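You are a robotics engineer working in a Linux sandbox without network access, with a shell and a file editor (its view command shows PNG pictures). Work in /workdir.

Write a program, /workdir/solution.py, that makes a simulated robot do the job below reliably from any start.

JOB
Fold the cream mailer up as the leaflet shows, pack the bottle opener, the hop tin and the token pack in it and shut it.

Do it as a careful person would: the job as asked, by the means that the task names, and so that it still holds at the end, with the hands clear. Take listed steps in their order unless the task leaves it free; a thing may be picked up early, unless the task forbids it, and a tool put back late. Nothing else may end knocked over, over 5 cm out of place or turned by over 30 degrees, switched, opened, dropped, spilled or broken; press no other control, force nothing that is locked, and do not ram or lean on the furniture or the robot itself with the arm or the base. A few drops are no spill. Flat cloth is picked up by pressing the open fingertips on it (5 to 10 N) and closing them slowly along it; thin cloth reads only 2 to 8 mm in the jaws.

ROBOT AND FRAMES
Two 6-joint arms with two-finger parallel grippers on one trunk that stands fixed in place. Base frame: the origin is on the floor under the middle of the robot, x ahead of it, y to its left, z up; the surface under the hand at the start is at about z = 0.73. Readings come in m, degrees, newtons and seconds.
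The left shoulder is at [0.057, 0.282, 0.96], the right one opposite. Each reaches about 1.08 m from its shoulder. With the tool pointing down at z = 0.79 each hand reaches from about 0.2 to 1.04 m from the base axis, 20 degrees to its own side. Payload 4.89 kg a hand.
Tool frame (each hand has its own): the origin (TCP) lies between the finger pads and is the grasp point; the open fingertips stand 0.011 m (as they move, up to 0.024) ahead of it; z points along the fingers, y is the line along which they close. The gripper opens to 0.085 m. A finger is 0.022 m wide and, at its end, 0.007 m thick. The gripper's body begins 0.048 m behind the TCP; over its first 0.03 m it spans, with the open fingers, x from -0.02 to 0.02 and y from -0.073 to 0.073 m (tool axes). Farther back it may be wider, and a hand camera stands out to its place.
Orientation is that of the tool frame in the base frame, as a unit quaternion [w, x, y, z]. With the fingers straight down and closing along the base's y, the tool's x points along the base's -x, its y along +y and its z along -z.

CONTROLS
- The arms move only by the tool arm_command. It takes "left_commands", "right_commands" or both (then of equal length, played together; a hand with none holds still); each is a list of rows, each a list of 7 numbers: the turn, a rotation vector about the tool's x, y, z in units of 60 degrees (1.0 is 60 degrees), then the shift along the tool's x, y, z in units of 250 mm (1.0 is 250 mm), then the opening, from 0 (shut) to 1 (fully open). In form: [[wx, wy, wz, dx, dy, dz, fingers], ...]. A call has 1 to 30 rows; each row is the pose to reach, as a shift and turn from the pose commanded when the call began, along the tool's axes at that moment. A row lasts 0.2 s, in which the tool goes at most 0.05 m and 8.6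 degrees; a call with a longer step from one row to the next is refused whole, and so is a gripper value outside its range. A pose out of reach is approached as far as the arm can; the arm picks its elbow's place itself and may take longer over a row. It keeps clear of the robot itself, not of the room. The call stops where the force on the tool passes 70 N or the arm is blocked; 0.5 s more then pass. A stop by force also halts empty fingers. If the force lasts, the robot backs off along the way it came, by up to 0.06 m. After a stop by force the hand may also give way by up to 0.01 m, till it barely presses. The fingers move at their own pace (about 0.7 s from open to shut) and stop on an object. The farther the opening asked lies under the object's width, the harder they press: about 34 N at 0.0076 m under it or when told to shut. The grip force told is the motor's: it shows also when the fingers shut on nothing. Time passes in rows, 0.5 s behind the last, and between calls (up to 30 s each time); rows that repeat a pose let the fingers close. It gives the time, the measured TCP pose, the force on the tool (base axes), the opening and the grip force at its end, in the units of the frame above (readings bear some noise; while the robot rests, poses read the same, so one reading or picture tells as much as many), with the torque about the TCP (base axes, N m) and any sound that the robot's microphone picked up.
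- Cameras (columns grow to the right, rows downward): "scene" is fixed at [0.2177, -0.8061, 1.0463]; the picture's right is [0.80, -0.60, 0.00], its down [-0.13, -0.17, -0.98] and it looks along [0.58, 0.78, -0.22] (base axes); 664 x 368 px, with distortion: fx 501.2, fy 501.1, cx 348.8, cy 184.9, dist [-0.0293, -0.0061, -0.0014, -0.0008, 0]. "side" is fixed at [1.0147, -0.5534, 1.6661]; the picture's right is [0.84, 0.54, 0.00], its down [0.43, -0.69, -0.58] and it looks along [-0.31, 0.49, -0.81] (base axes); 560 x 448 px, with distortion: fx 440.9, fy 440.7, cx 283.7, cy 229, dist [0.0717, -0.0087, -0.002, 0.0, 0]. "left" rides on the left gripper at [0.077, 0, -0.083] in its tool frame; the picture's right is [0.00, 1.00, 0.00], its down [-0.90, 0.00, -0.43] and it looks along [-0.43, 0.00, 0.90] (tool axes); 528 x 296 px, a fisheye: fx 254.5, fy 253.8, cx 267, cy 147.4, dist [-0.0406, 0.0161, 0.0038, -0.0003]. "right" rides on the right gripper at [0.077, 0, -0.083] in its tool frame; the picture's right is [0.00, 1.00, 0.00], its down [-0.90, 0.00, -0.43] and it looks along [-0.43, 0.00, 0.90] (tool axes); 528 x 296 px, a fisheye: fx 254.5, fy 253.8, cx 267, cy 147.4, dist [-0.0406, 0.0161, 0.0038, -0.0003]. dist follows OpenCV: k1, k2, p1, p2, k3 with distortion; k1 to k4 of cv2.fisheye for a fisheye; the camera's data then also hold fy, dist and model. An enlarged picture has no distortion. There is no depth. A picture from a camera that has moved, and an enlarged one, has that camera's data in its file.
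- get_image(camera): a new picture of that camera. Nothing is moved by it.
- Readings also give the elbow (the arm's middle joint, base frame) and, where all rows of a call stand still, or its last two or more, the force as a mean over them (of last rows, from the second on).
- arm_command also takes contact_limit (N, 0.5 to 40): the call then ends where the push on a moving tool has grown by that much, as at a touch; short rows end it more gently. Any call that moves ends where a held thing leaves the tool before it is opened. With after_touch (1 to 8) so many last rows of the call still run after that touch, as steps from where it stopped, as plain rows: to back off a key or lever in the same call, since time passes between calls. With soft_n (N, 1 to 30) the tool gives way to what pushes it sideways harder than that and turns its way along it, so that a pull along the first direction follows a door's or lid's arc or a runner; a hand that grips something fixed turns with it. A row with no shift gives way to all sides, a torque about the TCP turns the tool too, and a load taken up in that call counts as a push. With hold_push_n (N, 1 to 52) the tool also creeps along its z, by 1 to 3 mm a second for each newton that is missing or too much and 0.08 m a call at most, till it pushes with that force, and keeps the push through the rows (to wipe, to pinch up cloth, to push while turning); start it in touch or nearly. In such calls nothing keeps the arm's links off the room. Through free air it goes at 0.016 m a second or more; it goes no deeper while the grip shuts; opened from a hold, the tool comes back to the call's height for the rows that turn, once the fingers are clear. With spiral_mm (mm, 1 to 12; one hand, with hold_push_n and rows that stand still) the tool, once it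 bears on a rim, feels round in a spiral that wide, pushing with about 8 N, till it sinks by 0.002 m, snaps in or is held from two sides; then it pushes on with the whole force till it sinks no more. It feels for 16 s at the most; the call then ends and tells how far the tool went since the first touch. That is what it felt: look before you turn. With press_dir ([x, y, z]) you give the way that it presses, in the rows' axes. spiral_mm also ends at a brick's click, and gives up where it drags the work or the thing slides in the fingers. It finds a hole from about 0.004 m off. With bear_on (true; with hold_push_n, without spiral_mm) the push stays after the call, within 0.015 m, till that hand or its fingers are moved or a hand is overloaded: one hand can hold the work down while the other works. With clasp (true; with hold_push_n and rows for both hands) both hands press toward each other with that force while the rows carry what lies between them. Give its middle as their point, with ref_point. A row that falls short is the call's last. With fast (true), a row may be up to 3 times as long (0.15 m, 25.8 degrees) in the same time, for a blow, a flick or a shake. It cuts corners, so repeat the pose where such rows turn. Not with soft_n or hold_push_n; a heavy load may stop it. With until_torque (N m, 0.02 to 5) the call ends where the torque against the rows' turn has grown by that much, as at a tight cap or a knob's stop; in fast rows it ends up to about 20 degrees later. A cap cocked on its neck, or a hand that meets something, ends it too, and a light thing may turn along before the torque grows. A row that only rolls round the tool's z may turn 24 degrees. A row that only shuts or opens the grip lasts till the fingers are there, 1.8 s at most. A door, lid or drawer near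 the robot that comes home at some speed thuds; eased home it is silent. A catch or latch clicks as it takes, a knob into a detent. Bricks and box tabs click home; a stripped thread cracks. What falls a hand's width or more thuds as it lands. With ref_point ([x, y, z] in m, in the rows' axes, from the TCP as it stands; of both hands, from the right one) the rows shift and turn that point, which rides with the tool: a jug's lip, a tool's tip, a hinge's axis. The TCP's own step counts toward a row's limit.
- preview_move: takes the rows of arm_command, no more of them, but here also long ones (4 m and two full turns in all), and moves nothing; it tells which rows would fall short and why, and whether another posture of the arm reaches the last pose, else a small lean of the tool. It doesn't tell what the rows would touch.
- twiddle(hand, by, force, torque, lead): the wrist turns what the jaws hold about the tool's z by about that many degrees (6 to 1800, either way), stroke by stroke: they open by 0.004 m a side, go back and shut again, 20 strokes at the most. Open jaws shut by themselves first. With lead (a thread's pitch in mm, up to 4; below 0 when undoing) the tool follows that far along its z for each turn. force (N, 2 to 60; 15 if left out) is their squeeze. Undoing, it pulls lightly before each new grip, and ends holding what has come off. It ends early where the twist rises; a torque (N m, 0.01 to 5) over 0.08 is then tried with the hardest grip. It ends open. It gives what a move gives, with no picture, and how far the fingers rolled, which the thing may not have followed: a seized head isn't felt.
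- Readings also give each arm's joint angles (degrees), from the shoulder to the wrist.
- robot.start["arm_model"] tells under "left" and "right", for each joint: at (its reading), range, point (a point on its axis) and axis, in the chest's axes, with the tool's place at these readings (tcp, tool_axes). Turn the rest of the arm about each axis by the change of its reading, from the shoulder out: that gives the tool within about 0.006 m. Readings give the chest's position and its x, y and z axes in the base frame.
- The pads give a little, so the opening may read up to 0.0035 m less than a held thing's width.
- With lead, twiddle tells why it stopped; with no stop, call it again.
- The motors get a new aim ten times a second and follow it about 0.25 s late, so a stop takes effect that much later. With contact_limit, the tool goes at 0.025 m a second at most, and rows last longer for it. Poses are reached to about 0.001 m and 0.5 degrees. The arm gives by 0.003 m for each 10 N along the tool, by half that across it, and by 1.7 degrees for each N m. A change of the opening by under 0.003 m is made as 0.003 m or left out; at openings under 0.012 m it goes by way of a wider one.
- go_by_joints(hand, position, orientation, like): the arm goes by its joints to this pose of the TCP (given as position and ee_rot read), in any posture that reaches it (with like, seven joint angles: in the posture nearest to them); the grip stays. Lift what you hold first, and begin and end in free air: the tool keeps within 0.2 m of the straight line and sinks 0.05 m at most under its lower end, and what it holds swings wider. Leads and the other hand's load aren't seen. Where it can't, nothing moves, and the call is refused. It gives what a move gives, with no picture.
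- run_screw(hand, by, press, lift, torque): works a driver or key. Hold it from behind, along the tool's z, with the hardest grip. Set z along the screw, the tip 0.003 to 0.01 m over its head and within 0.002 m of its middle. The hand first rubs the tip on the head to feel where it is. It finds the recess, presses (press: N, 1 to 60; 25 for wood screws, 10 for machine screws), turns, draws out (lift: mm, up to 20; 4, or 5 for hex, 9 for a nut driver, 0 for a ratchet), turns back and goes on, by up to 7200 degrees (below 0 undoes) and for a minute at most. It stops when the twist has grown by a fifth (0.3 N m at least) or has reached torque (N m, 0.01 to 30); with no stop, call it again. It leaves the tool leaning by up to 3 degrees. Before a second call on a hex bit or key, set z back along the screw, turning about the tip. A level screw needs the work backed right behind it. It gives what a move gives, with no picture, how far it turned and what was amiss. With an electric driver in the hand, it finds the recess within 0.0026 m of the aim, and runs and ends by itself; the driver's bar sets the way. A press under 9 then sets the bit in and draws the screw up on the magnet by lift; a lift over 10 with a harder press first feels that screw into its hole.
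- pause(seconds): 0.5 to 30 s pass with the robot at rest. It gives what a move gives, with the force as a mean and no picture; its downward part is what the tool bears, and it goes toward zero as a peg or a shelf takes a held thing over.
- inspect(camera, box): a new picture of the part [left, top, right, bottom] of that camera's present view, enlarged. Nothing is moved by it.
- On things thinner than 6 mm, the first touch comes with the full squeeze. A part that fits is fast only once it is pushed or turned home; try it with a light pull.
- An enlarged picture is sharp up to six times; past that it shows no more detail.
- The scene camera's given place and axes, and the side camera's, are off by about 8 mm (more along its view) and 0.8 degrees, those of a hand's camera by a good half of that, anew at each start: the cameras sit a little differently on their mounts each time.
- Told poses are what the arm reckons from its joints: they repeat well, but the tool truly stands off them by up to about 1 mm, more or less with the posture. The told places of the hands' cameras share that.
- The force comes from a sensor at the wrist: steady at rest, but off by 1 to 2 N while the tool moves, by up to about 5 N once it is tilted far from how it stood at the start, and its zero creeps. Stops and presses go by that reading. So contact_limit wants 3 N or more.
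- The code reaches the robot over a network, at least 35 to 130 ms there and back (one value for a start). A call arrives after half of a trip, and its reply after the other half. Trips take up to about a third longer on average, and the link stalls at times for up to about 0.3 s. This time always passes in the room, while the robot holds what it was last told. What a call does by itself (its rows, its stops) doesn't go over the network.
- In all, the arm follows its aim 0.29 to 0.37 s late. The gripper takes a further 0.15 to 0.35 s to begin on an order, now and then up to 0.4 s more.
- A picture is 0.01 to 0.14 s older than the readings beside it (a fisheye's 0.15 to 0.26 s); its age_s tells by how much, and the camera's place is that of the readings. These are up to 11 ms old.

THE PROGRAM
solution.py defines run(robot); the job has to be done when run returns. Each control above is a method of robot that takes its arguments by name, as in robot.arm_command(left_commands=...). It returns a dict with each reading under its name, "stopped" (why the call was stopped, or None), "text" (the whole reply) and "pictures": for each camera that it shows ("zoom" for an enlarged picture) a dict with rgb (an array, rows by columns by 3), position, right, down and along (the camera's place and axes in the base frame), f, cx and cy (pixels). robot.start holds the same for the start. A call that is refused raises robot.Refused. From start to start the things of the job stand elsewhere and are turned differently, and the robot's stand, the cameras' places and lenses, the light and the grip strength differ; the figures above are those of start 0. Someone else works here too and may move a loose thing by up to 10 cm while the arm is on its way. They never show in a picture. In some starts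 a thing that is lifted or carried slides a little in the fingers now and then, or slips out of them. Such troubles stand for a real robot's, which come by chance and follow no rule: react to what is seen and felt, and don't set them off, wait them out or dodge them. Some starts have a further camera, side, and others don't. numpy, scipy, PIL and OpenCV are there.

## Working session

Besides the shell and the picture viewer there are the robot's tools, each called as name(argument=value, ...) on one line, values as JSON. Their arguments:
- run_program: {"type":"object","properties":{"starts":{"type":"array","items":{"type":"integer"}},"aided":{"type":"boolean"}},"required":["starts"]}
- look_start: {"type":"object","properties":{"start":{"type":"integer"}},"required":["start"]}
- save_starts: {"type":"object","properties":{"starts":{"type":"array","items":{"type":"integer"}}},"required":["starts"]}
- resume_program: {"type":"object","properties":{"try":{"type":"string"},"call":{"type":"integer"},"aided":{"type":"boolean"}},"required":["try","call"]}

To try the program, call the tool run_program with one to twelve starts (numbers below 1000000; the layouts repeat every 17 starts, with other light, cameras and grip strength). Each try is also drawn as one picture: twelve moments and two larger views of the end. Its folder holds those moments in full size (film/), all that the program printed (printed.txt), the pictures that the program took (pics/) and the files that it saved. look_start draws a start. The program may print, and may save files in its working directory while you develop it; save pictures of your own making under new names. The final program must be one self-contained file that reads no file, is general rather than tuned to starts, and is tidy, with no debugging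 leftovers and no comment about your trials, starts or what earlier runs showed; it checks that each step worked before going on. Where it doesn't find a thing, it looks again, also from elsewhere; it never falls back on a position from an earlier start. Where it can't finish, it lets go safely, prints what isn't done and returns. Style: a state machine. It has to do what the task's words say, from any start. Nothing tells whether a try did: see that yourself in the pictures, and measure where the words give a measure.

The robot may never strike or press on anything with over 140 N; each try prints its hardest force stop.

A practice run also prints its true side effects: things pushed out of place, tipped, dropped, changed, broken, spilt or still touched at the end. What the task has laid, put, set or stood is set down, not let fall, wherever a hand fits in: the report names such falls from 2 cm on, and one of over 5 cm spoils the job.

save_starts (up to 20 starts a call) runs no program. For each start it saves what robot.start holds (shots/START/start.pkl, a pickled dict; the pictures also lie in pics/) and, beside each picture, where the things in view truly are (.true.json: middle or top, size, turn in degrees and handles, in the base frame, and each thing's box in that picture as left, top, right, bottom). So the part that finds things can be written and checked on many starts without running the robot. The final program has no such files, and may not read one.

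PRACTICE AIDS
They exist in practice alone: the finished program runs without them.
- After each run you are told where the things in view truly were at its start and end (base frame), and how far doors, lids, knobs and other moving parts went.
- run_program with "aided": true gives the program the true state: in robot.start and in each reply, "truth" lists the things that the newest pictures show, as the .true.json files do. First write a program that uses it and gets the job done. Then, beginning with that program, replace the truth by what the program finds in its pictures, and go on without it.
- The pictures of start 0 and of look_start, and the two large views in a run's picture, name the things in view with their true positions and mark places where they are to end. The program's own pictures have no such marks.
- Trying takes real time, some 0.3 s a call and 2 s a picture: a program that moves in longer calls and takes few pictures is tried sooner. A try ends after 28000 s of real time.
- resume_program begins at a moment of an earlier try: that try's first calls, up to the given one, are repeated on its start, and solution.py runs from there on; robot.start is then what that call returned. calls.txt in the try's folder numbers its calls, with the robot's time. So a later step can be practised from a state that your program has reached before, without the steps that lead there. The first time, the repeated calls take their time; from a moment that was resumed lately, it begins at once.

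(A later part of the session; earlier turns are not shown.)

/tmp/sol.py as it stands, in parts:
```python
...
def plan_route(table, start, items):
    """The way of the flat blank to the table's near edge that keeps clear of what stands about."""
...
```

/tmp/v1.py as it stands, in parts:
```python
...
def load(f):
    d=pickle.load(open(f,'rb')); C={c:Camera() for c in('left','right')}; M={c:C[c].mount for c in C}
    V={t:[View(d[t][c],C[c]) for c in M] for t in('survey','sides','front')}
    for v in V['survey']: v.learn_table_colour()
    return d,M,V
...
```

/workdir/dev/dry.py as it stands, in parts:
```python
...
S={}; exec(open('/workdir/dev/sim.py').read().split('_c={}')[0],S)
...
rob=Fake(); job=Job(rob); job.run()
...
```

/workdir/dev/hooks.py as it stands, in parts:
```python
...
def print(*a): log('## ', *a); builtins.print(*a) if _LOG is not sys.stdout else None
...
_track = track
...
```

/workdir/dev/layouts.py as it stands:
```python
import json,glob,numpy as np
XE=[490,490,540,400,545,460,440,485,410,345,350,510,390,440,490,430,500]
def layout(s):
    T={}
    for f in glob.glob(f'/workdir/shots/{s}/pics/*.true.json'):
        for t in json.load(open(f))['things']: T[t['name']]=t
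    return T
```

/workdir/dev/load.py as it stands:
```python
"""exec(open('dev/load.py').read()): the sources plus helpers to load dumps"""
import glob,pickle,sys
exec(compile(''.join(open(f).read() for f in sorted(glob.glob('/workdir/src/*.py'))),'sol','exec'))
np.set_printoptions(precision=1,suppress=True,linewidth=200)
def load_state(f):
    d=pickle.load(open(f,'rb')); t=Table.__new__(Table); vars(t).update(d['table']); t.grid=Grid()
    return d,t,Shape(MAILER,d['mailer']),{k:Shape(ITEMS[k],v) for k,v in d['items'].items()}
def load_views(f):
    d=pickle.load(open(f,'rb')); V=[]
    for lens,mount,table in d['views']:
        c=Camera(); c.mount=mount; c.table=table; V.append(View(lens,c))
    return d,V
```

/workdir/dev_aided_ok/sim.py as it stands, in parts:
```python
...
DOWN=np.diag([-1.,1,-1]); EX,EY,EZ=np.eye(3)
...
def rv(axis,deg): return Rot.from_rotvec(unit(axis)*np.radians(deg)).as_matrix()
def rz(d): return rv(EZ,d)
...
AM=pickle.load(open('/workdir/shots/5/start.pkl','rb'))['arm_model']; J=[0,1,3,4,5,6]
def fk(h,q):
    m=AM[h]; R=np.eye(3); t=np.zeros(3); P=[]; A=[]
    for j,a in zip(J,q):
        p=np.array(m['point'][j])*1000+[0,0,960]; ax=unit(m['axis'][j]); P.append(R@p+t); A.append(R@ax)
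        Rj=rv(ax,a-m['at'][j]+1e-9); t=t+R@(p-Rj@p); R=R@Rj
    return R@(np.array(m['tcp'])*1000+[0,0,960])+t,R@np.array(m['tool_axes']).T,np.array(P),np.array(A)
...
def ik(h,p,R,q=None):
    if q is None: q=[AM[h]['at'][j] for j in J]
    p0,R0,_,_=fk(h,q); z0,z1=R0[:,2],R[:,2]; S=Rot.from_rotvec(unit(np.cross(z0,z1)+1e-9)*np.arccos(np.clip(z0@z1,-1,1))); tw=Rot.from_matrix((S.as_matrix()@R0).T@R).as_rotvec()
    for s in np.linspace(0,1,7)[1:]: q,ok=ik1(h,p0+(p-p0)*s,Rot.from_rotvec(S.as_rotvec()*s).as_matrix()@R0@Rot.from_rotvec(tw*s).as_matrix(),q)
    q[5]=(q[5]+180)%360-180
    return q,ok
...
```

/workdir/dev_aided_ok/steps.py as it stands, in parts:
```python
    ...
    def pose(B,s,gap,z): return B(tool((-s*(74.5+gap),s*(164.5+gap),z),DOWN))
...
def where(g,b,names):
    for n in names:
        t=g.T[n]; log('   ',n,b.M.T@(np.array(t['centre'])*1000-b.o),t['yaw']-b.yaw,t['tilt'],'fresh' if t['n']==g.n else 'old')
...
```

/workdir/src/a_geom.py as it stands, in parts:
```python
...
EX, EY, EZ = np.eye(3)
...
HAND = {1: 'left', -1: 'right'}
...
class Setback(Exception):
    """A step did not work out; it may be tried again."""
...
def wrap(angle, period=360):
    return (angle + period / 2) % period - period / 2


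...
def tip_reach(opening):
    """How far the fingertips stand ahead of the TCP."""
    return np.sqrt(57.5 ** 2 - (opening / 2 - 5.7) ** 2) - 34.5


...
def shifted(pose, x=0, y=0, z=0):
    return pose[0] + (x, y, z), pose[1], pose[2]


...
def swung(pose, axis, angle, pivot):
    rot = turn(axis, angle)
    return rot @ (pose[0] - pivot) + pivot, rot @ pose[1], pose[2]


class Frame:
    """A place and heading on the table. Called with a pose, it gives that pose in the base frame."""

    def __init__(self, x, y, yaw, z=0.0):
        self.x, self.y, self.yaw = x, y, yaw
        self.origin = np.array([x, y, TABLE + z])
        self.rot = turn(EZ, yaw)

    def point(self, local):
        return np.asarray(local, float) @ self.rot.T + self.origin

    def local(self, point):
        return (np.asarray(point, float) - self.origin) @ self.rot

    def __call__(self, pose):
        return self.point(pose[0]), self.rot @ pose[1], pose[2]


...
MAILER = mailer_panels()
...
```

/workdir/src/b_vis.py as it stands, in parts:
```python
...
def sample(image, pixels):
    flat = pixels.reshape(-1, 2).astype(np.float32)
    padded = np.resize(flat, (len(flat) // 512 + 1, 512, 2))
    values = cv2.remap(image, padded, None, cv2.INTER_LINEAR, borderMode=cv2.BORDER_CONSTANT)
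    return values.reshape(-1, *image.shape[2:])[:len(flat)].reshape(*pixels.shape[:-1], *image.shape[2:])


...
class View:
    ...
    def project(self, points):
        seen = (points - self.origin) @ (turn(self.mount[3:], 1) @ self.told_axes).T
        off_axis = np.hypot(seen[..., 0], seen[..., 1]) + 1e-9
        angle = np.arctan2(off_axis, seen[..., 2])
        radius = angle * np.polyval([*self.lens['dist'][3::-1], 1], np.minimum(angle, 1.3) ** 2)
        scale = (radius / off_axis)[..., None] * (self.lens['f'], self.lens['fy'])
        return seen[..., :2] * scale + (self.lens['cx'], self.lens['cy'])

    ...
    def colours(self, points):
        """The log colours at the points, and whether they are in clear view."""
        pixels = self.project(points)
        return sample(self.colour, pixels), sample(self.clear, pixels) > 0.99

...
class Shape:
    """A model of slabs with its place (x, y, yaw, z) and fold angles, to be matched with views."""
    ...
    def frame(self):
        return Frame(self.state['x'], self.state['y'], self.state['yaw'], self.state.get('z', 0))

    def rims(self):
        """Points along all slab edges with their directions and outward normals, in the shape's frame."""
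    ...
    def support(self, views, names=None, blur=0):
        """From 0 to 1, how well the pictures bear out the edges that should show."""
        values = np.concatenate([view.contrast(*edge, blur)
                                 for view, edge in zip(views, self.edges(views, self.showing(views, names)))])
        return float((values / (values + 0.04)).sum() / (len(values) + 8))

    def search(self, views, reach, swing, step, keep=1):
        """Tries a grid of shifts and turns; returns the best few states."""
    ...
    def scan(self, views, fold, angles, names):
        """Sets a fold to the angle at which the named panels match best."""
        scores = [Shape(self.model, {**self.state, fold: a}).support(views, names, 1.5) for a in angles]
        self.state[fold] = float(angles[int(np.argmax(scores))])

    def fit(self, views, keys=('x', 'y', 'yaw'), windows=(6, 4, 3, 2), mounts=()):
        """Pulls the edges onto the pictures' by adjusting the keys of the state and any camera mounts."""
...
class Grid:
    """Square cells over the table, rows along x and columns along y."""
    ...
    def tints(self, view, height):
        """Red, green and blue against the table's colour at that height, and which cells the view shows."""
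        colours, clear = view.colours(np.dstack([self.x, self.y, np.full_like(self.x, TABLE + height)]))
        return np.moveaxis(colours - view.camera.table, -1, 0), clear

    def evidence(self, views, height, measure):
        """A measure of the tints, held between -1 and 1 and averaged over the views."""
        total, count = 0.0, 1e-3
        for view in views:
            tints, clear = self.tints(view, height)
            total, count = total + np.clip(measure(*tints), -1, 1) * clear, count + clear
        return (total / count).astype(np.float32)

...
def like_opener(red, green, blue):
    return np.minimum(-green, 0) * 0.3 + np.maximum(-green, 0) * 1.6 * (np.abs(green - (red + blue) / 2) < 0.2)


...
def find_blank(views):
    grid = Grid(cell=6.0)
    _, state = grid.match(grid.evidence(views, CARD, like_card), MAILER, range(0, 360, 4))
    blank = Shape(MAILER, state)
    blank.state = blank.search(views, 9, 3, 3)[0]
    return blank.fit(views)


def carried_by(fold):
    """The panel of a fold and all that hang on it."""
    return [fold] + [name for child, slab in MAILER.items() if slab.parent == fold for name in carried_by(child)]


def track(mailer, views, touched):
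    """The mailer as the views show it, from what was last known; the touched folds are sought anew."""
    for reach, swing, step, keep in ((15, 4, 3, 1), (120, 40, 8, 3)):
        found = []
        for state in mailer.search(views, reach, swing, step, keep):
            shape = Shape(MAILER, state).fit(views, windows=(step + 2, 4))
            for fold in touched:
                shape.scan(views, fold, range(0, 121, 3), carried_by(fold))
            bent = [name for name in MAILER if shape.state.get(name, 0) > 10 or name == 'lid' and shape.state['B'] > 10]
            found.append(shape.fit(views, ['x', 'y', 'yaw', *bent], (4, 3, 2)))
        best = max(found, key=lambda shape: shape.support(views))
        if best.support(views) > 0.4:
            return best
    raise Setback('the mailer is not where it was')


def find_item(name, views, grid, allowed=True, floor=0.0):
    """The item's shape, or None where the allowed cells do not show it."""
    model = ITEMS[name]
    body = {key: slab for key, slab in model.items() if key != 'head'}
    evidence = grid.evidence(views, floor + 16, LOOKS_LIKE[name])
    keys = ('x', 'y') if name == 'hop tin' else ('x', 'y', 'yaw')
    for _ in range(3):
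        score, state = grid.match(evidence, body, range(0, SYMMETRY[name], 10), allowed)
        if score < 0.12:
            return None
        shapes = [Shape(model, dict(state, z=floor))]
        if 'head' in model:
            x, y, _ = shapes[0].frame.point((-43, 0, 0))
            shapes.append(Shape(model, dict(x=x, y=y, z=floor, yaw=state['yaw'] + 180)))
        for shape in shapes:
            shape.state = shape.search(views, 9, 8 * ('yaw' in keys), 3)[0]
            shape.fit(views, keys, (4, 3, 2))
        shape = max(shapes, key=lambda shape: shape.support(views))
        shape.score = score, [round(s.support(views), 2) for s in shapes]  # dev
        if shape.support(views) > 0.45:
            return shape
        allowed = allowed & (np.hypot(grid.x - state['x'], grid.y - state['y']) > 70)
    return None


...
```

```bash
cd /workdir && cat > /tmp/a.py <<'E'
exec(open('/workdir/dev/load.py').read())
import os
ims=[]
for s,n in ((170,'012'),(170,'166'),(179,'012'),(183,'033'),(183,'112'),(185,'069')):
    d,V=load_views(f'/workdir/runs/029_start{s}/v{n}_track.pkl'); st,t,m,items=load_state(f'/workdir/runs/029_start{s}/s{n}.pkl')
    it=items['bottle opener']; T=d['T']['bottle opener']
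    best=None
    for v in V:
        im=v.lens['rgb'].copy()
        p=v.project(it.frame.point(it.rims()[0])); 
        for q in p: cv2.circle(im,tuple(map(int,q)),1,(255,0,0),-1)
        c=v.project(np.array(T['centre'])*1000); cv2.circle(im,tuple(map(int,c)),4,(0,255,0),1)
        k=sample(v.clear,p).mean()
        if best is None or k>best[0]: best=(k,im)
    ims.append(best[1])
cv2.imwrite('/workdir/m.png',np.vstack([np.hstack(ims[i:i+2]) for i in (0,2,4)])[...,::-1])
E
python3 /tmp/a.py
```

```text
(no output)
```

View /workdir/m.png

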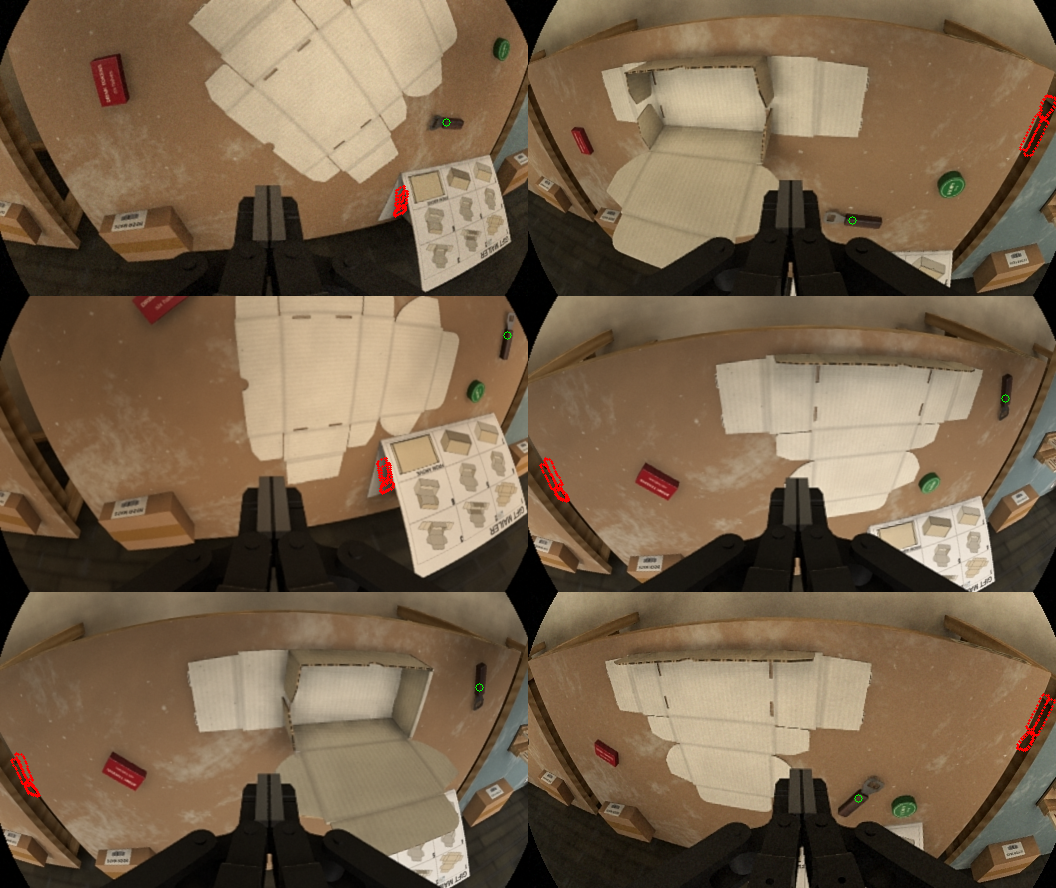

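```bash
cd /workdir && cat > /tmp/a.py <<'E'
exec(open('/workdir/dev/load.py').read())
np.set_printoptions(precision=2,suppress=True,linewidth=200)
def stat(V,fr,pts):
    out=[]
    for v in V:
        c,k=v.colours(fr.point(pts))
        if k.mean()>.9: t=np.median(c[k]-v.camera.table,0); out.append([t[1],t[0]-t[1],t[2]-t[1]])
    return np.array(out)
H=np.array([(x,y,18) for x in range(-52,10,6) for y in (-5,0,5)]); M=np.array([(x,y,10.5) for x in (22,26,30) for y in (-5,0,5)])
for s in (170,172,174,179,180,183,185,186):
    A=[];B=[];F=[];I=[]
    for f in sorted(glob.glob(f'/workdir/runs/029_start{s}/v*.pkl'))[::2]:
        d,V=load_views(f); T=d['T'].get('bottle opener')
        if not T or T['n']<d['n']-2: continue
        fr=Frame(T['centre'][0]*1000,T['centre'][1]*1000,T['yaw'],T['centre'][2]*1000-739)
        a=stat(V,fr,H); (I if T['centre'][2]>.7405 else A).extend(a); B.extend(stat(V,fr,M))
        import os
        g=f.replace('/v','/s').replace('_track','')
        if os.path.exists(g):
            it=load_state(g)[3].get('bottle opener')
            if it and np.hypot(it.frame.x-fr.x,it.frame.y-fr.y)>50: F.extend(stat(V,it.frame,H))
    for nm,a in (('handle',A),('inbox',I),('head',B),('false',F)):
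        if len(a): print(s,nm,len(a),np.percentile(a,5,0),np.median(a,0),np.percentile(a,95,0))
E
python3 /tmp/a.py
```

```text
170 handle 13 [-0.76 -0.13  0.06] [-0.59  0.02  0.14] [0.25 0.04 0.21]
170 head 16 [-0.72 -0.22  0.06] [-0.35 -0.17  0.22] [ 0.39 -0.12  0.3 ]
170 false 3 [-1.25  0.15 -0.37] [-1.24  0.16 -0.37] [-1.2   0.16 -0.34]
172 handle 10 [-0.7  -0.09  0.11] [-0.54  0.01  0.18] [-0.24  0.03  0.25]
172 head 10 [-0.72 -0.25  0.21] [-0.28 -0.2   0.28] [ 0.72 -0.15  0.34]
174 handle 11 [-0.59 -0.03  0.1 ] [-0.54  0.02  0.15] [-0.46  0.03  0.2 ]
174 head 11 [-0.64 -0.22  0.15] [-0.52 -0.18  0.24] [-0.38 -0.1   0.28]
179 handle 11 [-0.48 -0.07  0.05] [-0.45  0.02  0.17] [-0.3   0.03  0.22]
179 head 12 [-0.44 -0.29  0.17] [-0.2  -0.2   0.25] [ 0.82 -0.1   0.36]
179 false 1 [-0.63 -0.14  0.15] [-0.63 -0.14  0.15] [-0.63 -0.14  0.15]
180 handle 19 [-0.67 -0.12  0.06] [-0.55  0.03  0.15] [0.14 0.05 0.2 ]
180 head 19 [-0.69 -0.2   0.09] [-0.53 -0.17  0.19] [ 0.09 -0.04  0.28]
180 false 2 [-1.3   0.14 -0.35] [-1.23  0.15 -0.34] [-1.17  0.15 -0.34]
183 handle 13 [-1.04 -0.05  0.11] [-0.91 -0.01  0.16] [-0.77  0.03  0.21]
183 head 13 [-0.91 -0.23  0.18] [-0.75 -0.18  0.21] [-0.39 -0.14  0.28]
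183 false 5 [-0.8   0.03 -0.15] [-0.74  0.03 -0.14] [-0.67  0.05 -0.12]
185 handle 19 [-0.67 -0.13  0.06] [-0.54  0.02  0.13] [0.39 0.03 0.17]
185 head 19 [-0.63 -0.2   0.06] [-0.27 -0.17  0.2 ] [ 0.3  -0.12  0.25]
185 false 3 [-1.18  0.13 -0.42] [-1.13  0.15 -0.4 ] [-1.06  0.17 -0.37]
186 handle 13 [-0.56 -0.05  0.07] [-0.47  0.01  0.1 ] [-0.36  0.04  0.22]
186 inbox 26 [-0.74 -0.02  0.16] [-0.61 -0.    0.17] [-0.49  0.01  0.19]
186 head 39 [-0.67 -0.22  0.14] [-0.11 -0.16  0.18] [ 0.06 -0.09  0.29]
```

```bash
cd /workdir && cat > /tmp/a.py <<'E'
exec(open('/workdir/dev/load.py').read())
for s in (170,180,179,186,183,172):
  for f in sorted(glob.glob(f'/workdir/runs/029_start{s}/s*.pkl'))[:12]:
    d,t,m,items=load_state(f)
    r=plan_route(t,m.frame,items.values())
    print(f[-12:],'blank %.0f %.0f %.0f F%.0f'%(m.frame.x,m.frame.y,m.frame.yaw,m.state['F']),'goal %.0f %.0f n%d'%(r[-1].x,r[-1].y,len(r)),{k[:3]:(int(v.frame.x),int(v.frame.y)) for k,v in items.items()})
    if m.state['B']>50: break
E
python3 /tmp/a.py; python3 - <<'E'
import sys; sys.path.insert(0,'/workdir/dev')
from layouts import *
import glob
for s in range(17):
    T=layout(s)
    if not T: print(s,'none'); continue
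    print(s,XE[s],' '.join('%s(%d,%d,%d)'%(k.split()[-1],T[k]['centre'][0]*1000,T[k]['centre'][1]*1000,T[k]['yaw']+90*(k=='cream mailer')) for k in ('cream mailer','bottle opener','hop tin','token pack') if k in T))
E
```

```text
170/s012.pkl blank 806 -90 133 F0 goal 592 -70 n30 {'bot': (1121, 191), 'tok': (734, -418), 'hop': (660, 359)}
170/s026.pkl blank 806 -90 133 F0 goal 592 -50 n30 {'bot': (860, 229), 'tok': (734, -418), 'hop': (667, 386)}
170/s040.pkl blank 806 -90 133 F0 goal 592 -50 n30 {'tok': (734, -418), 'hop': (667, 386), 'bot': (1115, 187)}
170/s050.pkl blank 806 -90 133 F0 goal 592 -10 n30 {'tok': (734, -418), 'bot': (1112, 182), 'hop': (753, 426)}
170/s061.pkl blank 699 -63 88 F0 goal 592 -30 n20 {'tok': (734, -418), 'bot': (867, 253), 'hop': (753, 426)}
170/s072.pkl blank 648 -46 21 F0 goal 592 -10 n9 {'tok': (734, -418), 'bot': (867, 253), 'hop': (753, 426)}
170/s083.pkl blank 602 -8 -2 F0 goal 592 -8 n2 {'tok': (734, -418), 'bot': (865, 248), 'hop': (753, 426)}
170/s094.pkl blank 601 -7 -2 F0 goal 592 -7 n2 {'tok': (734, -418), 'bot': (866, 250), 'hop': (752, 426)}
170/s105.pkl blank 600 -6 -2 F0 goal 592 -6 n2 {'tok': (734, -418), 'bot': (866, 250), 'hop': (752, 425)}
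170/s115.pkl blank 602 -6 -2 F84 goal 592 -6 n2 {'tok': (734, -418), 'bot': (868, 247), 'hop': (753, 426)}
170/s136.pkl blank 600 -2 -2 F83 goal 592 -2 n2 {'tok': (734, -419), 'bot': (625, 575), 'hop': (752, 425)}
180/s012.pkl blank 540 12 307 F0 goal 438 -90 n16 {'bot': (636, 311), 'tok': (592, -326), 'hop': (410, 287)}
180/s026.pkl blank 541 12 307 F0 goal 438 -90 n16 {'bot': (636, 311), 'hop': (410, 287), 'tok': (595, -438)}
180/s040.pkl blank 541 12 307 F0 goal 438 -90 n16 {'bot': (636, 311), 'tok': (595, -437), 'hop': (414, 368)}
180/s051.pkl blank 502 -52 316 F0 goal 438 -90 n13 {'bot': (635, 311), 'tok': (594, -437), 'hop': (413, 368)}
180/s062.pkl blank 492 -67 330 F0 goal 438 -90 n11 {'bot': (635, 310), 'tok': (593, -438), 'hop': (413, 369)}
180/s073.pkl blank 492 -66 330 F0 goal 438 -90 n11 {'bot': (635, 310), 'tok': (593, -438), 'hop': (414, 369)}
180/s084.pkl blank 452 -97 -6 F0 goal 438 -70 n3 {'bot': (634, 309), 'tok': (593, -438), 'hop': (413, 368)}
180/s098.pkl blank 452 -97 -6 F0 goal 438 -50 n3 {'bot': (634, 309), 'tok': (593, -438), 'hop': (413, 388)}
180/s112.pkl blank 452 -97 -6 F0 goal 438 -30 n4 {'bot': (634, 309), 'tok': (593, -438), 'hop': (415, 408)}
180/s126.pkl blank 452 -97 -6 F0 goal 438 -10 n5 {'bot': (634, 310), 'tok': (594, -438), 'hop': (413, 428)}
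180/s140.pkl blank 452 -97 -6 F0 goal 438 -10 n5 {'bot': (634, 310), 'tok': (593, -438), 'hop': (412, 447)}
180/s151.pkl blank 442 -12 -1 F0 goal 438 -10 n2 {'bot': (634, 311), 'tok': (593, -439), 'hop': (412, 448)}
179/s012.pkl blank 647 -55 93 F0 goal 442 -5 n24 {'bot': (905, 147), 'tok': (505, -273), 'hop': (667, 354)}
179/s026.pkl blank 647 -55 93 F0 goal 442 -5 n24 {'bot': (906, 147), 'hop': (667, 354), 'tok': (585, -356)}
179/s037.pkl blank 494 -18 14 F0 goal 442 -5 n4 {'bot': (514, 426), 'hop': (667, 354), 'tok': (585, -356)}
179/s051.pkl blank 496 -18 14 F0 goal 442 -5 n4 {'hop': (666, 354), 'tok': (585, -357), 'bot': (534, 475)}
179/s062.pkl blank 450 -6 -1 F0 goal 442 -5 n2 {'hop': (666, 353), 'tok': (584, -356), 'bot': (533, 475)}
179/s070.pkl blank 480 -13 4 F69 goal 442 -5 n3 {'hop': (666, 353), 'tok': (585, -356), 'bot': (529, 470)}
179/s084.pkl blank 480 -12 3 F70 goal 442 -5 n3 {'hop': (667, 354), 'bot': (534, 475), 'tok': (639, -356)}
179/s105.pkl blank 480 -8 4 F70 goal 442 -5 n3 {'hop': (667, 354), 'bot': (529, 473), 'tok': (639, -356)}
186/s012.pkl blank 673 58 29 F0 goal 592 5 n13 {'bot': (696, 425), 'tok': (703, -312), 'hop': (846, 418)}
186/s023.pkl blank 599 6 -2 F0 goal 592 5 n2 {'bot': (694, 423), 'tok': (703, -311), 'hop': (845, 418)}
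186/s033.pkl blank 601 6 -1 F83 goal 592 5 n2 {'bot': (693, 423), 'tok': (703, -311), 'hop': (845, 418)}
186/s047.pkl blank 601 6 -1 F83 goal 592 5 n2 {'tok': (703, -312), 'hop': (845, 418), 'bot': (719, 472)}
186/s068.pkl blank 599 10 -1 F83 goal 592 5 n2 {'tok': (702, -312), 'hop': (845, 418), 'bot': (718, 472)}
183/s012.pkl blank 636 -68 17 F0 goal 542 0 n5 {'bot': (669, 547), 'tok': (688, -381), 'hop': (780, 192)}
183/s023.pkl blank 547 2 -1 F0 goal 542 0 n2 {'bot': (688, -684), 'tok': (687, -380), 'hop': (779, 190)}
183/s033.pkl blank 549 2 -1 F84 goal 542 0 n2 {'bot': (678, -668), 'tok': (687, -380), 'hop': (778, 191)}
183/s054.pkl blank 546 6 -1 F82 goal 542 0 n2 {'bot': (679, -668), 'tok': (687, -380), 'hop': (778, 191)}
172/s012.pkl blank 740 154 154 F0 goal 642 -10 n38 {'bot': (649, 461), 'tok': (969, -197), 'hop': (836, 442)}
172/s022.pkl blank 740 154 154 F0 goal 642 10 n37 {'tok': (969, -198), 'hop': (835, 442), 'bot': (734, 447)}
172/s027.pkl blank 740 154 154 F0 goal 642 10 n37 {'tok': (970, -198), 'hop': (836, 443), 'bot': (734, 447)}
172/s032.pkl blank 740 154 154 F0 goal 642 10 n37 {'tok': (970, -198), 'hop': (836, 443), 'bot': (733, 448)}
172/s037.pkl blank 740 154 154 F0 goal 642 10 n37 {'tok': (969, -198), 'hop': (836, 442), 'bot': (734, 447)}
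172/s042.pkl blank 740 154 154 F0 goal 642 10 n37 {'tok': (969, -198), 'hop': (836, 442), 'bot': (734, 448)}
172/s047.pkl blank 740 154 154 F0 goal 642 10 n37 {'tok': (969, -198), 'hop': (836, 442), 'bot': (734, 447)}
0 490 mailer(806,-91,133) opener(862,229,-94) tin(660,359,-175) pack(735,-421,179)
1 490 mailer(666,110,2) opener(716,437,91) tin(805,394,-58) pack(705,-196,-145)
2 540 mailer(740,153,154) opener(649,463,-67) tin(837,443,-170) pack(970,-198,-109)
3 400 mailer(560,-3,132) opener(562,434,-75) tin(674,498,59) pack(629,-288,-67)
4 545 mailer(790,267,242) opener(807,570,-4) tin(845,477,173) pack(887,-203,37)
5 460 mailer(607,-6,-17) opener(546,314,-37) tin(664,386,82) pack(641,-401,-175)
6 440 mailer(656,-8,-12) opener(634,326,-9) tin(783,359,-113) pack(737,-275,-65)
7 485 mailer(687,38,-44) opener(690,380,91) tin(808,316,-44) pack(670,-349,-160)
8 410 mailer(601,-26,150) opener(572,263,-106) tin(681,285,-61) pack(482,-484,-88)
9 345 mailer(646,-54,93) opener(512,429,-170) tin(666,356,-137) pack(504,-274,120)
10 350 mailer(541,13,-53) opener(640,315,101) tin(412,289,101) pack(595,-328,28)
11 510 mailer(746,-174,106) opener(715,293,65) tin(540,290,137) pack(814,-467,-158)
12 390 mailer(582,-63,224) opener(621,235,9) tin(436,278,13) pack(678,-348,-145)
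13 440 mailer(636,-70,17) opener(554,347,25) tin(781,190,-6) pack(689,-385,-135)
14 490 mailer(745,15,-38) opener(691,363,135) tin(604,194,-126) pack(815,-507,-147)
15 430 mailer(585,-22,-9) opener(768,250,153) tin(787,351,-169) pack(737,-346,63)
16 500 mailer(673,59,29) opener(698,429,-13) tin(848,420,-122) pack(704,-313,86)
```

```bash
cd /workdir && sed -n 61,94p dev/sim.py | cut -c1-260; cat > /tmp/a.py <<'E'
exec(open('/workdir/dev/sim.py').read().split('_c={}')[0])
for j in J: print(j,AM['right']['at'][j] if 'at' in AM['right'] else '',)
p,R,P,A=fk('right',[AM['right']['at'][j] for j in J]); print(p,np.array(P),np.array(A))
for tilt in (0,15,30):
  for z in (755,800,850,900,950,1050):
    out=[]
    for az in (-40,-20,0,20,40):
        d=np.array([np.cos(np.radians(az)),np.sin(np.radians(az)),0]); R=rz(az)@rv(EY,-tilt-1e-6)@rz(-az)@DOWN
        q=None; r=700
        while True:
            q2,ok=ik('right',np.array([57,-282,z])+d*(r+10),R,q)
            if not ok or abs(q2[3])<8 and 0: break
            q=q2; r+=10
        out.append((r,int(q[2])))
    print(tilt,z,out)
E
python3 /tmp/a.py; grep -h -o "out of reach.\{0,260\}" runs/029_start17[24]/log.txt | head -3; grep -h "spot\|1090" runs/029_start17[24]/log.txt | sed -n '2p;3p;12p' | cut -c1-330
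```

```text
    for x in(x0,x1): pts.append(np.c_[np.full(len(G),x),G])
    return np.vstack(pts)
def link(a,b,r):
    a,b=np.array(a),np.array(b); t=np.linspace(0,2*np.pi,9)[:-1]; c=np.c_[np.cos(t),np.sin(t)]*r
    return cv2.convexHull(np.vstack([a+c,b+c]).astype(np.float32))[:,0]
def tipz(w): return 9.5-44+np.sqrt(57.5**2-(w/2-5.7)**2)
_G={}
def gripper(w):
    w=round(w)
    if w in _G: return _G[w]
    h=w/2; tz=tipz(w); j=np.array([h+7.5,tz-44.6]); k=j+[18,-6.5]
    a=np.arctan2(37,44)-np.arctan2(h-5.7,tz+34.5); cp=np.array([30.6+31.5*np.cos(a)+4.1*np.sin(a),-85.1+31.5*np.sin(a)-4.1*np.cos(a)])
    parts={'pad':prism([(h,tz),(h+7.5,tz),(h+7.5,tz-37.5),(h,tz-37.5)],-11,11,2),
      'fol':prism([(h+7,tz-7),(h+13,tz-9),(h+15,tz-30),(k[0]+4,k[1]+3),(k[0]+3,k[1]-4),(h+2,tz-48)],-9,9,3),
      'spr':prism(link((13.2,-79.1),j,6),-19.5,19.5,4),'cpl':prism(link(k,cp,6),-13.5,13.5,4),'drv':prism(link(cp,(30.6,-85.1),8),-8,8,5)}
    parts={n:np.vstack([P,P*[1,-1,1]]) for n,P in parts.items()}
    t=np.linspace(0,2*np.pi,40); parts['body']=np.vstack([np.c_[38*np.cos(t),40*np.sin(t),0*t+z] for z in np.arange(-185,-84,6)]+[prism([(-40,-85),(-22,-66),(22,-66),(40,-85)],-30,30,5)])
    parts['cam']=np.vstack([prism([(-20,-78),(20,-78),(20,-118),(-20,-118)],58,98,6),prism([(-15,-105),(15,-105),(15,-125),(-15,-125)],35,70,6),prism([(-15,-85),(15,-85),(15,-120),(-15,-120)],-55,-37,6)])
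    _G[w]=(np.vstack(list(parts.values())),np.concatenate([[n]*len(P) for n,P in parts.items()])); return _G[w]
# ---------- arms (robot frame, mm)
AM=pickle.load(open('/workdir/shots/5/start.pkl','rb'))['arm_model']; J=[0,1,3,4,5,6]
def fk(h,q):
    m=AM[h]; R=np.eye(3); t=np.zeros(3); P=[]; A=[]
    for j,a in zip(J,q):
        p=np.array(m['point'][j])*1000+[0,0,960]; ax=unit(m['axis'][j]); P.append(R@p+t); A.append(R@ax)
        Rj=rv(ax,a-m['at'][j]+1e-9); t=t+R@(p-Rj@p); R=R@Rj
    return R@(np.array(m['tcp'])*1000+[0,0,960])+t,R@np.array(m['tool_axes']).T,np.array(P),np.array(A)
def ik1(h,p,R,q):
    q=np.array(q,float)
    for _ in range(40):
        p0,R0,P,A=fk(h,q); e=np.r_[(p-p0)/300,Rot.from_matrix(R@R0.T).as_rotvec()]
        if np.abs(e).max()<2e-3: return q,True
        Jm=np.r_[np.cross(A,p0-P).T/300,A.T]; d=Jm.T@np.linalg.solve(Jm@Jm.T+1e-4*np.eye(6),e); q+=np.degrees(d)*min(1,0.4/np.abs(d).max())
    return q,False
0 8.5
1 11.44
3 92.87
4 104.33
5 90.01
6 8.47
[ 598.2 -204.1 1037.6] [[  60.  -420.   960. ]
 [  39.6 -283.5  960. ]
 [ 142.4 -400.6 1376.5]
 [ 518.  -344.5 1279.6]
 [ 499.3 -218.9 1279.6]
 [ 598.2 -204.1 1179.6]] [[ 0.   0.   1. ]
 [-0.1  1.   0. ]
 [-0.1  1.  -0. ]
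 [ 0.1 -1.   0. ]
 [-1.  -0.1 -0. ]
 [ 0.  -0.  -1. ]]
0 755 [(1010, 6), (960, 14), (910, 16), (870, 8), (830, 10)]
0 800 [(1000, 15), (960, 10), (910, 13), (870, 0), (830, 3)]
0 850 [(1000, 6), (950, 14), (900, 16), (860, 8), (820, 10)]
0 900 [(990, 7), (940, 15), (890, 16), (850, 9), (810, 10)]
0 950 [(970, 16), (930, 11), (880, 13), (840, -1), (800, 5)]
0 1050 [(940, 7), (890, 14), (850, 0), (800, 8), (760, 10)]
15 755 [(1070, 6), (1020, 15), (970, 16), (930, 8), (890, 10)]
15 800 [(1070, 2), (1020, 13), (970, 15), (930, 6), (890, 8)]
15 850 [(1060, 13), (1020, 6), (970, 9), (920, 14), (880, 15)]
15 900 [(1050, 15), (1010, 10), (960, 12), (910, 16), (880, 3)]
15 950 [(1040, 14), (1000, 9), (950, 11), (900, 15), (870, -2)]
15 1050 [(1010, 12), (970, 5), (920, 8), (870, 13), (830, 14)]
30 755 [(1110, 16), (1070, 11), (1020, 13), (980, 0), (940, 5)]
30 800 [(1120, 2), (1070, 13), (1020, 15), (980, 5), (940, 7)]
30 850 [(1110, 16), (1070, 11), (1020, 13), (980, 0), (940, 4)]
30 900 [(1110, 10), (1060, 17), (1020, 6), (970, 12), (930, 13)]
30 950 [(1100, 13), (1060, 7), (1010, 10), (960, 14), (920, 15)]
30 1050 [(1080, 5), (1030, 13), (980, 15), (940, 7), (900, 9)]
out of reach
out of reach
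out of reach
23 t34 spot:1258 |  | 740,153,1,153 t0 | L0,0,0 R0,0,0 o0.0/0.0 row 9 (row 9: joint 3 at its end (1 is at the shoulder); short by 0.034 m and 2.0 degrees)
28 t42 spot:1258 |  | 740,153,1,153 t0 | L1,0,0 R0,0,0 o0.0/0.0 row 9 (row 9: joint 3 at its end (1 is at the shoulder); short by 0.035 m and 2.0 degrees)
42 t57 align_blank:1090 |  | 790,266,1,-118 t0 | L0,0,0 R0,0,0 o0.0/0.0 row 4 (row 4: joint 3 at its end (1 is at the shoulder); short by 0.012 m and 1.0 degrees)
```

```bash
cd /workdir && cat /tmp/v3.py | head -30; cp /tmp/v3.py dev/v3.py; cp /tmp/v1.py dev/v1.py 2>/dev/null; sed -e '/^import itertools/,$d' dev/dry.py > /tmp/dry0.py; cat >> /tmp/dry0.py <<'E'
import itertools
print()
q={h:None for h in HAND}; last={}
for fn,grp in itertools.groupby(rob.rows,lambda r:r[0]):
    lo=(1e9,);hi=(-1e9,);lw=(1e9,)
    for _,ln,P,F,A0,A1 in grp:
        for h,(p,R,w) in P.items():
            if h in last and last[h] is P[h]: continue
            last[h]=P[h]
            if F is None: continue
            pts,lab=S['gripper'](w); G=pts@R.T+p
            q[h],ok=S['ik'](HAND[h],p,R,q[h]); arm=S['armpts'](HAND[h],q[h])
            A=np.vstack([np.c_[G,np.zeros(len(G))],arm[-45:]]); L=A[:,:3]-F.origin
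            k=(L[:,2]-A[:,3]<140)
            if k.any():
                j=np.where(k,L[:,0]-A[:,3],1e9).argmin(); lo=min(lo,(round(L[j,0]-A[j,3]),round(L[j,1]),round(L[j,2]),ln,h))
            j=(L[:,0]-A[:,3]).argmin(); lw=min(lw,(round(L[j,0]-A[j,3]),round(L[j,1]),round(L[j,2]),ln,h))
            k=(L[:,2]-A[:,3]<260)&(L[:,1]+A[:,3]>60)
            if k.any():
                v=L[:,0]+A[:,3]-0.3*L[:,2]; j=np.where(k,v,-1e9).argmax(); hi=max(hi,(round(v[j]),round(L[j,1]),round(L[j,2]),ln,h))
    if fn not in('look','spot','pinch','release_box','hold_box') or lo[0]<-200: print(fn,'low',lo,'any',lw,'far',hi)
E
python3 /tmp/dry0.py 1 2>&1 | tail -42 | cut -c1-170
```

```text
__name__='x'; exec(open('/tmp/v1.py').read())
import os
def calibrated(f):
    c=f.replace('data.pkl','cal.pkl'); d,M,V=load(f)
    if os.path.exists(c):
        m,s=pickle.load(open(c,'rb'))
        for k in M: M[k][:]=m[k]
        return d,M,V,Shape(MAILER,s)
    b=find_blank(V['survey']); b.fit(V['survey']+V['sides'],windows=(9,7,5,3,2,2),mounts=list(M.values()))
    pickle.dump((M,b.state),open(c,'wb')); return d,M,V,b
FILES=sorted(glob.glob('/workdir/runs/028_*/data.pkl'))
0 survey (); 6 clear_away ('token pack',); 20 clear_away ('hop tin',); 33 align_blank (); 45 align_blank (); 54 raise_front_wall (); 80 raise_back_wall (); 135 fold_ears 

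overview low (1000000000.0,) any (1000000000.0,) far (-1000000000.0,)
pick_up low (-20, -362, 59, 1275, -1) any (-246, -447, 500, 1274, -1) far (-1000000000.0,)
clear_away low (-15, -388, 128, 1075, -1) any (-233, -514, 454, 1075, -1) far (-1000000000.0,)
set_down low (-18, -479, 58, 1292, -1) any (-260, -506, 500, 1293, -1) far (-1000000000.0,)
pick_up low (-226, 257, 101, 1275, 1) any (-407, 402, 515, 1274, 1) far (-105, 262, 108, 1278, 1)
clear_away low (-226, 257, 129, 1075, 1) any (-377, 435, 478, 1075, 1) far (-107, 338, 118, 1075, 1)
set_down low (-224, 333, 100, 1289, 1) any (-428, 423, 514, 1293, 1) far (-103, 338, 107, 1292, 1)
align_blank low (-275, 42, 103, 1102, 1) any (-387, -399, 573, 1090, -1) far (118, 192, 89, 1096, 1)
align_blank low (-177, 149, 101, 1096, 1) any (-362, -318, 561, 1090, -1) far (-53, 171, 107, 1100, 1)
raise_front_wall low (-363, -137, 176, 1113, -1) any (-410, -336, 549, 1113, -1) far (44, 74, 98, 1114, 1)
raise_back_wall low (164, -226, 140, 1130, -1) any (-403, -339, 548, 1130, -1) far (-1000000000.0,)
raise_back_wall low (-163, 44, 131, 1132, 1) any (-387, -346, 539, 1154, -1) far (18, 66, 107, 1138, 1)
fold_ears low (-246, -289, 139, 1188, -1) any (-465, -309, 474, 1188, -1) far (-1000000000.0,)
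fold_ears low (-339, 363, 131, 1188, 1) any (-343, 547, 208, 1188, 1) far (163, 270, 96, 1188, 1)
straighten_back_wall low (57, 227, 139, 1239, 1) any (-298, 466, 544, 1239, 1) far (145, 279, 182, 1239, 1)
roll_side_wall low (-145, -49, 123, 1206, -1) any (-327, 462, 548, 1231, 1) far (73, 299, 190, 1205, 1)
roll_side_wall low (-129, 44, 121, 1206, 1) any (-384, -351, 543, 1231, -1) far (-38, 61, 124, 1208, 1)
pick_up low (1000000000.0,) any (-425, -339, 547, 1270, -1) far (-90, 280, 170, 1270, 1)
pick_up low (105, 371, 105, 1275, 1) any (-127, 497, 498, 1274, 1) far (217, 376, 58, 1275, 1)
pack low (-90, 262, 138, 1305, 1) any (-295, 449, 506, 1305, 1) far (204, 383, 124, 1304, 1)
set_down low (-77, 18, 131, 1293, 1) any (-187, 273, 492, 1293, 1) far (-27, 65, 116, 1292, 1)
pack low (-40, 84, 140, 1308, 1) any (-281, 409, 548, 1308, 1) far (-40, 60, 196, 1308, 1)
push_home low (-133, -20, 103, 1330, 1) any (-431, -338, 548, 1329, -1) far (-20, 60, 107, 1332, 1)
pick_up low (1000000000.0,) any (-425, -339, 547, 1270, -1) far (-90, 280, 170, 1270, 1)
pick_up low (58, -392, 59, 1275, -1) any (-185, -419, 501, 1274, -1) far (-1000000000.0,)
pack low (-119, -37, 122, 1305, -1) any (-329, -358, 505, 1305, -1) far (-1000000000.0,)
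set_down low (-119, -37, 97, 1289, -1) any (-229, -235, 506, 1293, -1) far (-1000000000.0,)
pack low (-46, -98, 133, 1308, -1) any (-350, -330, 547, 1308, -1) far (-1000000000.0,)
push_home low (-119, -16, 108, 1332, -1) any (-391, -328, 550, 1329, -1) far (-21, 62, 100, 1330, -1)
pick_up low (1000000000.0,) any (-425, -339, 547, 1270, -1) far (-90, 280, 170, 1270, 1)
pick_up low (-148, 420, 101, 1275, 1) any (-352, 510, 515, 1274, 1) far (-27, 425, 108, 1278, 1)
pack low (-148, 420, 129, 1304, 1) any (-301, 509, 483, 1305, 1) far (-16, 62, 35, 1305, 1)
set_down low (-115, 2, 136, 1293, 1) any (-181, 265, 494, 1293, 1) far (-9, 62, 10, 1289, 1)
pack low (-44, 103, 137, 1308, 1) any (-281, 409, 548, 1308, 1) far (-39, 65, 229, 1308, 1)
crease_flap low (-169, 289, 165, 1345, 1) any (-327, 462, 548, 1348, 1) far (72, 146, 257, 1341, 1)
crease_wing low (-21, 207, 139, 1359, 1) any (-327, 462, 548, 1362, 1) far (172, 235, 124, 1359, 1)
crease_wing low (-21, -207, 139, 1359, -1) any (-384, -351, 543, 1362, -1) far (-1000000000.0,)
shut_lid low (-138, 64, 140, 1383, -1) any (-421, -337, 555, 1372, -1) far (148, 189, 109, 1372, 1)
```

```bash
cd /workdir && grep -h "would meet\|out of reach\|short" runs/029_start179/log.txt runs/029_start180/log.txt | cut -c1-330 | sed -n '1p;3p;7p'; python3 - <<'E'
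import json,glob
for f in glob.glob('/workdir/shots/10/pics/*side*.true.json')+glob.glob('/workdir/shots/10/pics/*scene*.true.json'):
    print([t['name'] for t in json.load(open(f))['things'] if 'mailer' not in t['name']])
E
```

```text
106 t189 pinch:1160 |  | 478,-7,2,4 t0 | L1,0,0 R1,1,-1 o42.4/0.0 row 18 (row 18: the arm would meet the robot's body; short by 0.01 m and 5.0 degrees)
111 t200 pinch:1160 |  | 478,-7,2,4 t0 | L0,0,0 R1,1,-1 o42.4/0.0 row 18 (row 18: the arm would meet the robot's body; short by 0.01 m and 5.0 degrees)
183 t291 pinch:1160 |  | 442,-9,2,0 t0 | L0,0,1 R0,0,0 o41.6/0.0 row 17 (row 17: the arm would meet the robot's body; short by 0.006 m and 3.0 degrees)
['bottle opener', 'hop tin', 'token pack']
['bottle opener', 'hop tin', 'token pack']
```

```bash
cd /workdir && python3 - <<'E'
import re
def sub(f,a,b,n=1):
    s=open(f).read(); assert s.count(a)>=1,(f,a); 
    if n==1: assert s.count(a)==1,(f,a,s.count(a))
    open(f,'w').write(s.replace(a,b))
A,B,C,D,E,F=['src/'+x for x in ('a_geom.py','b_vis.py','c_rig.py','d_plan.py','e_moves.py','f_job.py')]
sub(A,'''class Frame:
''','''def tip_dip(pose):
    """How far the lowest corner of the fingertips lies under their middle."""
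    return np.abs(pose[1][2, :2]) @ (11, pose[2] / 2 + 7.5)


def arm_foot(hand):
    return np.array([60.0, 420 * hand, 960])


def spare_reach(hand, pose):
    """How much farther than a pose in the base frame the arm can stretch."""
    x, y, z = pose[0] - 242 * pose[1][:, 2] - arm_foot(hand)
    return 817 - np.hypot(np.sqrt(max(x * x + y * y - 133 ** 2, 0)) - 100, z)


def within_reach(hand, pose, lift=0):
    """The pose, leant outward about the fingertips till the arm reaches it, also when lifted."""
    tip = pose[0] + pose[1][:, 2] * tip_reach(pose[2])
    axis = np.cross(tip - arm_foot(hand), EZ)
    for lean in range(0, 41, 2):
        leant = swung(pose, axis / np.linalg.norm(axis), lean, tip)
        if spare_reach(hand, shifted(leant, z=lift)) > 18:
            break
    return shifted(leant, z=tip_dip(leant) - tip_dip(pose))


class Frame:
''')
sub(B,'''    return np.minimum(-green, 0) * 0.3 + np.maximum(-green, 0) * 1.6 * (np.abs(green - (red + blue) / 2) < 0.2)
''','''    return np.min([(-green - 0.18) / 0.15, (blue - green + 0.02) / 0.06, (0.14 - np.abs(red - green - 0.02)) / 0.05], 0)
''')
sub(B,'if score < 0.12:','if score < 0.3:')
s=open(B).read()
a=s.index('def track('); b=s.index('def find_item(')
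s=s[:a]+'''def track(mailer, views, loose):
    """The mailer as the views show it, from what was last known; the loose folds are sought anew."""
    for reach, swing, step, keep in ((15, 4, 3, 1), (120, 40, 8, 3)):
        states = mailer.search(views, reach, swing, step, keep)
        if keep > 1 and mailer.state['F'] < 25:
            states.append({**mailer.state, **find_blank(views).state})
        found = []
        for state in states:
            shape = Shape(MAILER, state).fit(views, windows=(step + 2, 4))
            for fold in loose:
                shape.scan(views, fold, range(-30 * fold.startswith('e'), 121, 3), carried_by(fold))
            found.append(shape.fit(views, ['x', 'y', 'yaw', *loose], (4, 3, 2)))
        best = max(found, key=lambda shape: shape.support(views))
        if best.support(views) > 0.4:
            return best
    raise Setback('the mailer is not where it was')


'''+s[b:]
open(B,'w').write(s)
E
cat > /tmp/a.py <<'E'
exec(open('/workdir/dev/load.py').read())
import os
np.set_printoptions(precision=2,suppress=True,linewidth=200)
for s in (170,172,174,179,180,183,185,186):
    out=[]; tb=load_state(sorted(glob.glob(f'/workdir/runs/029_start{s}/s*.pkl'))[0])[1]
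    for f in sorted(glob.glob(f'/workdir/runs/029_start{s}/v*.pkl'))[::2]+glob.glob(f'/workdir/runs/029_start{s}/v*opener.pkl'):
        d,V=load_views(f); T=d['T'].get('bottle opener')
        if 'opener' in f:
            g=Grid(d['grid'][0],d['grid'][0]+np.array(d['grid'][2])*d['grid'][1]-.01,d['grid'][1]); it=find_item('bottle opener',V,g,d['allowed'],d['floor'])
        elif 'item' in f or T['centre'][2]>.7405: continue
        else: it=find_item('bottle opener',V,tb.grid,tb.top)
        out.append('-' if it is None else '%s%.0f/%.0f:%.2f,%.2f'%('*'*('item' in f),np.hypot(it.frame.x-T['centre'][0]*1000,it.frame.y-T['centre'][1]*1000),wrap(it.frame.yaw-T['yaw']),it.score[0],max(it.score[1])))
    print(s,' '.join(out))
E
python3 /tmp/a.py
```

```text
170 1/1:0.69,0.63 1/0:0.66,0.62 *1/0:0.36,0.73 1/0:0.37,0.61 3/1:0.63,0.64 3/2:0.69,0.50 - - 7/-4:0.71,0.59 - - - *1/-0:0.33,0.73 *1/0:0.36,0.73
172 1/-0:0.74,0.66 *2/0:0.55,0.67 2/0:0.68,0.64 2/0:0.74,0.63 2/0:0.70,0.64 *2/0:0.55,0.67
174 5/2:0.65,0.66 4/1:0.68,0.65 3/1:0.68,0.65 3/1:0.72,0.66 3/1:0.66,0.65
179 3/-1:0.75,0.73 3/-1:0.55,0.71 4/-1:0.62,0.71 *2/-1:0.71,0.71 7/-170:0.49,0.52 9/5:0.76,0.62 6/-2:0.75,0.63 5/-2:0.75,0.63 *2/-1:0.71,0.71 *2/-0:0.64,0.72
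180 3/0:0.64,0.69 5/-1:0.63,0.66 2/1:0.36,0.57 4/-0:0.75,0.58 6/-0:0.69,0.58 7/-0:0.70,0.58 8/-1:0.65,0.67 7/-1:0.61,0.67 16/171:0.45,0.45 8/-1:0.66,0.69 - -
183 2/-0:0.33,0.63 4/1:0.44,0.57 - 2/0:0.36,0.67 2/0:0.36,0.66 2/0:0.37,0.66 2/1:0.38,0.64
185 1/0:0.71,0.73 2/0:0.71,0.72 2/0:0.73,0.69 3/0:0.74,0.68 3/0:0.73,0.69 - - - -
186 4/1:0.70,0.64 - 7/-1:0.66,0.62 *1/-0:0.76,0.56 9/-1:0.66,0.63 9/-1:0.66,0.64 9/-1:0.64,0.64 *1/0:0.77,0.56 *4/0:0.66,0.50 *1/0:0.57,0.56 *2/1:0.87,0.52 *0/1:0.65,0.51 *1/1:0.67,0.52 *0/-1:0.69,0.51 - *1/0:0.66,0.50 *1/0:0.77,0.56 *1/0:0.63,0.51 *1/-0:0.76,0.56 *4/0:0.66,0.50
```

```bash
cd /workdir && cat > /tmp/a.py <<'E'
exec(open('/workdir/dev/load.py').read())
rows=[]
fs=[glob.glob('/workdir/runs/029_start170/v*opener.pkl')[0],'/workdir/runs/029_start183/v009_survey.pkl','/workdir/runs/029_start183/v112_track.pkl','/workdir/runs/029_start186/v189_item_opener.pkl','/workdir/runs/029_start186/v226_item_opener.pkl']
for f in fs:
    d,V=load_views(f); T=d['T']['bottle opener']; c=np.array(T['centre'])*1000; g=Grid(c[:2]-90,c[:2]+90,1.)
    v=max(V,key=lambda v:g.tints(v,18)[1].mean()-np.linalg.norm(v.origin-c)/500)
    (r,gg,b),k=g.tints(v,c[2]-730+7); im=(np.exp(np.dstack([r,gg,b])+v.camera.table)-10).clip(0,255)
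    ev=[(-gg-0.18)/0.15,(b-gg+0.02)/0.06,(0.14-abs(r-gg-0.02))/0.05,g.evidence(V,c[2]-730+7,like_opener)]
    rows.append(np.hstack([(im/255)**.6*255]+[np.dstack([(e.clip(-1,1)+1)*127]*3) for e in ev]))
cv2.imwrite('/workdir/m.png',np.vstack(rows)[...,::-1].astype(np.uint8))
E
python3 /tmp/a.py
```

```text
(no output)
```

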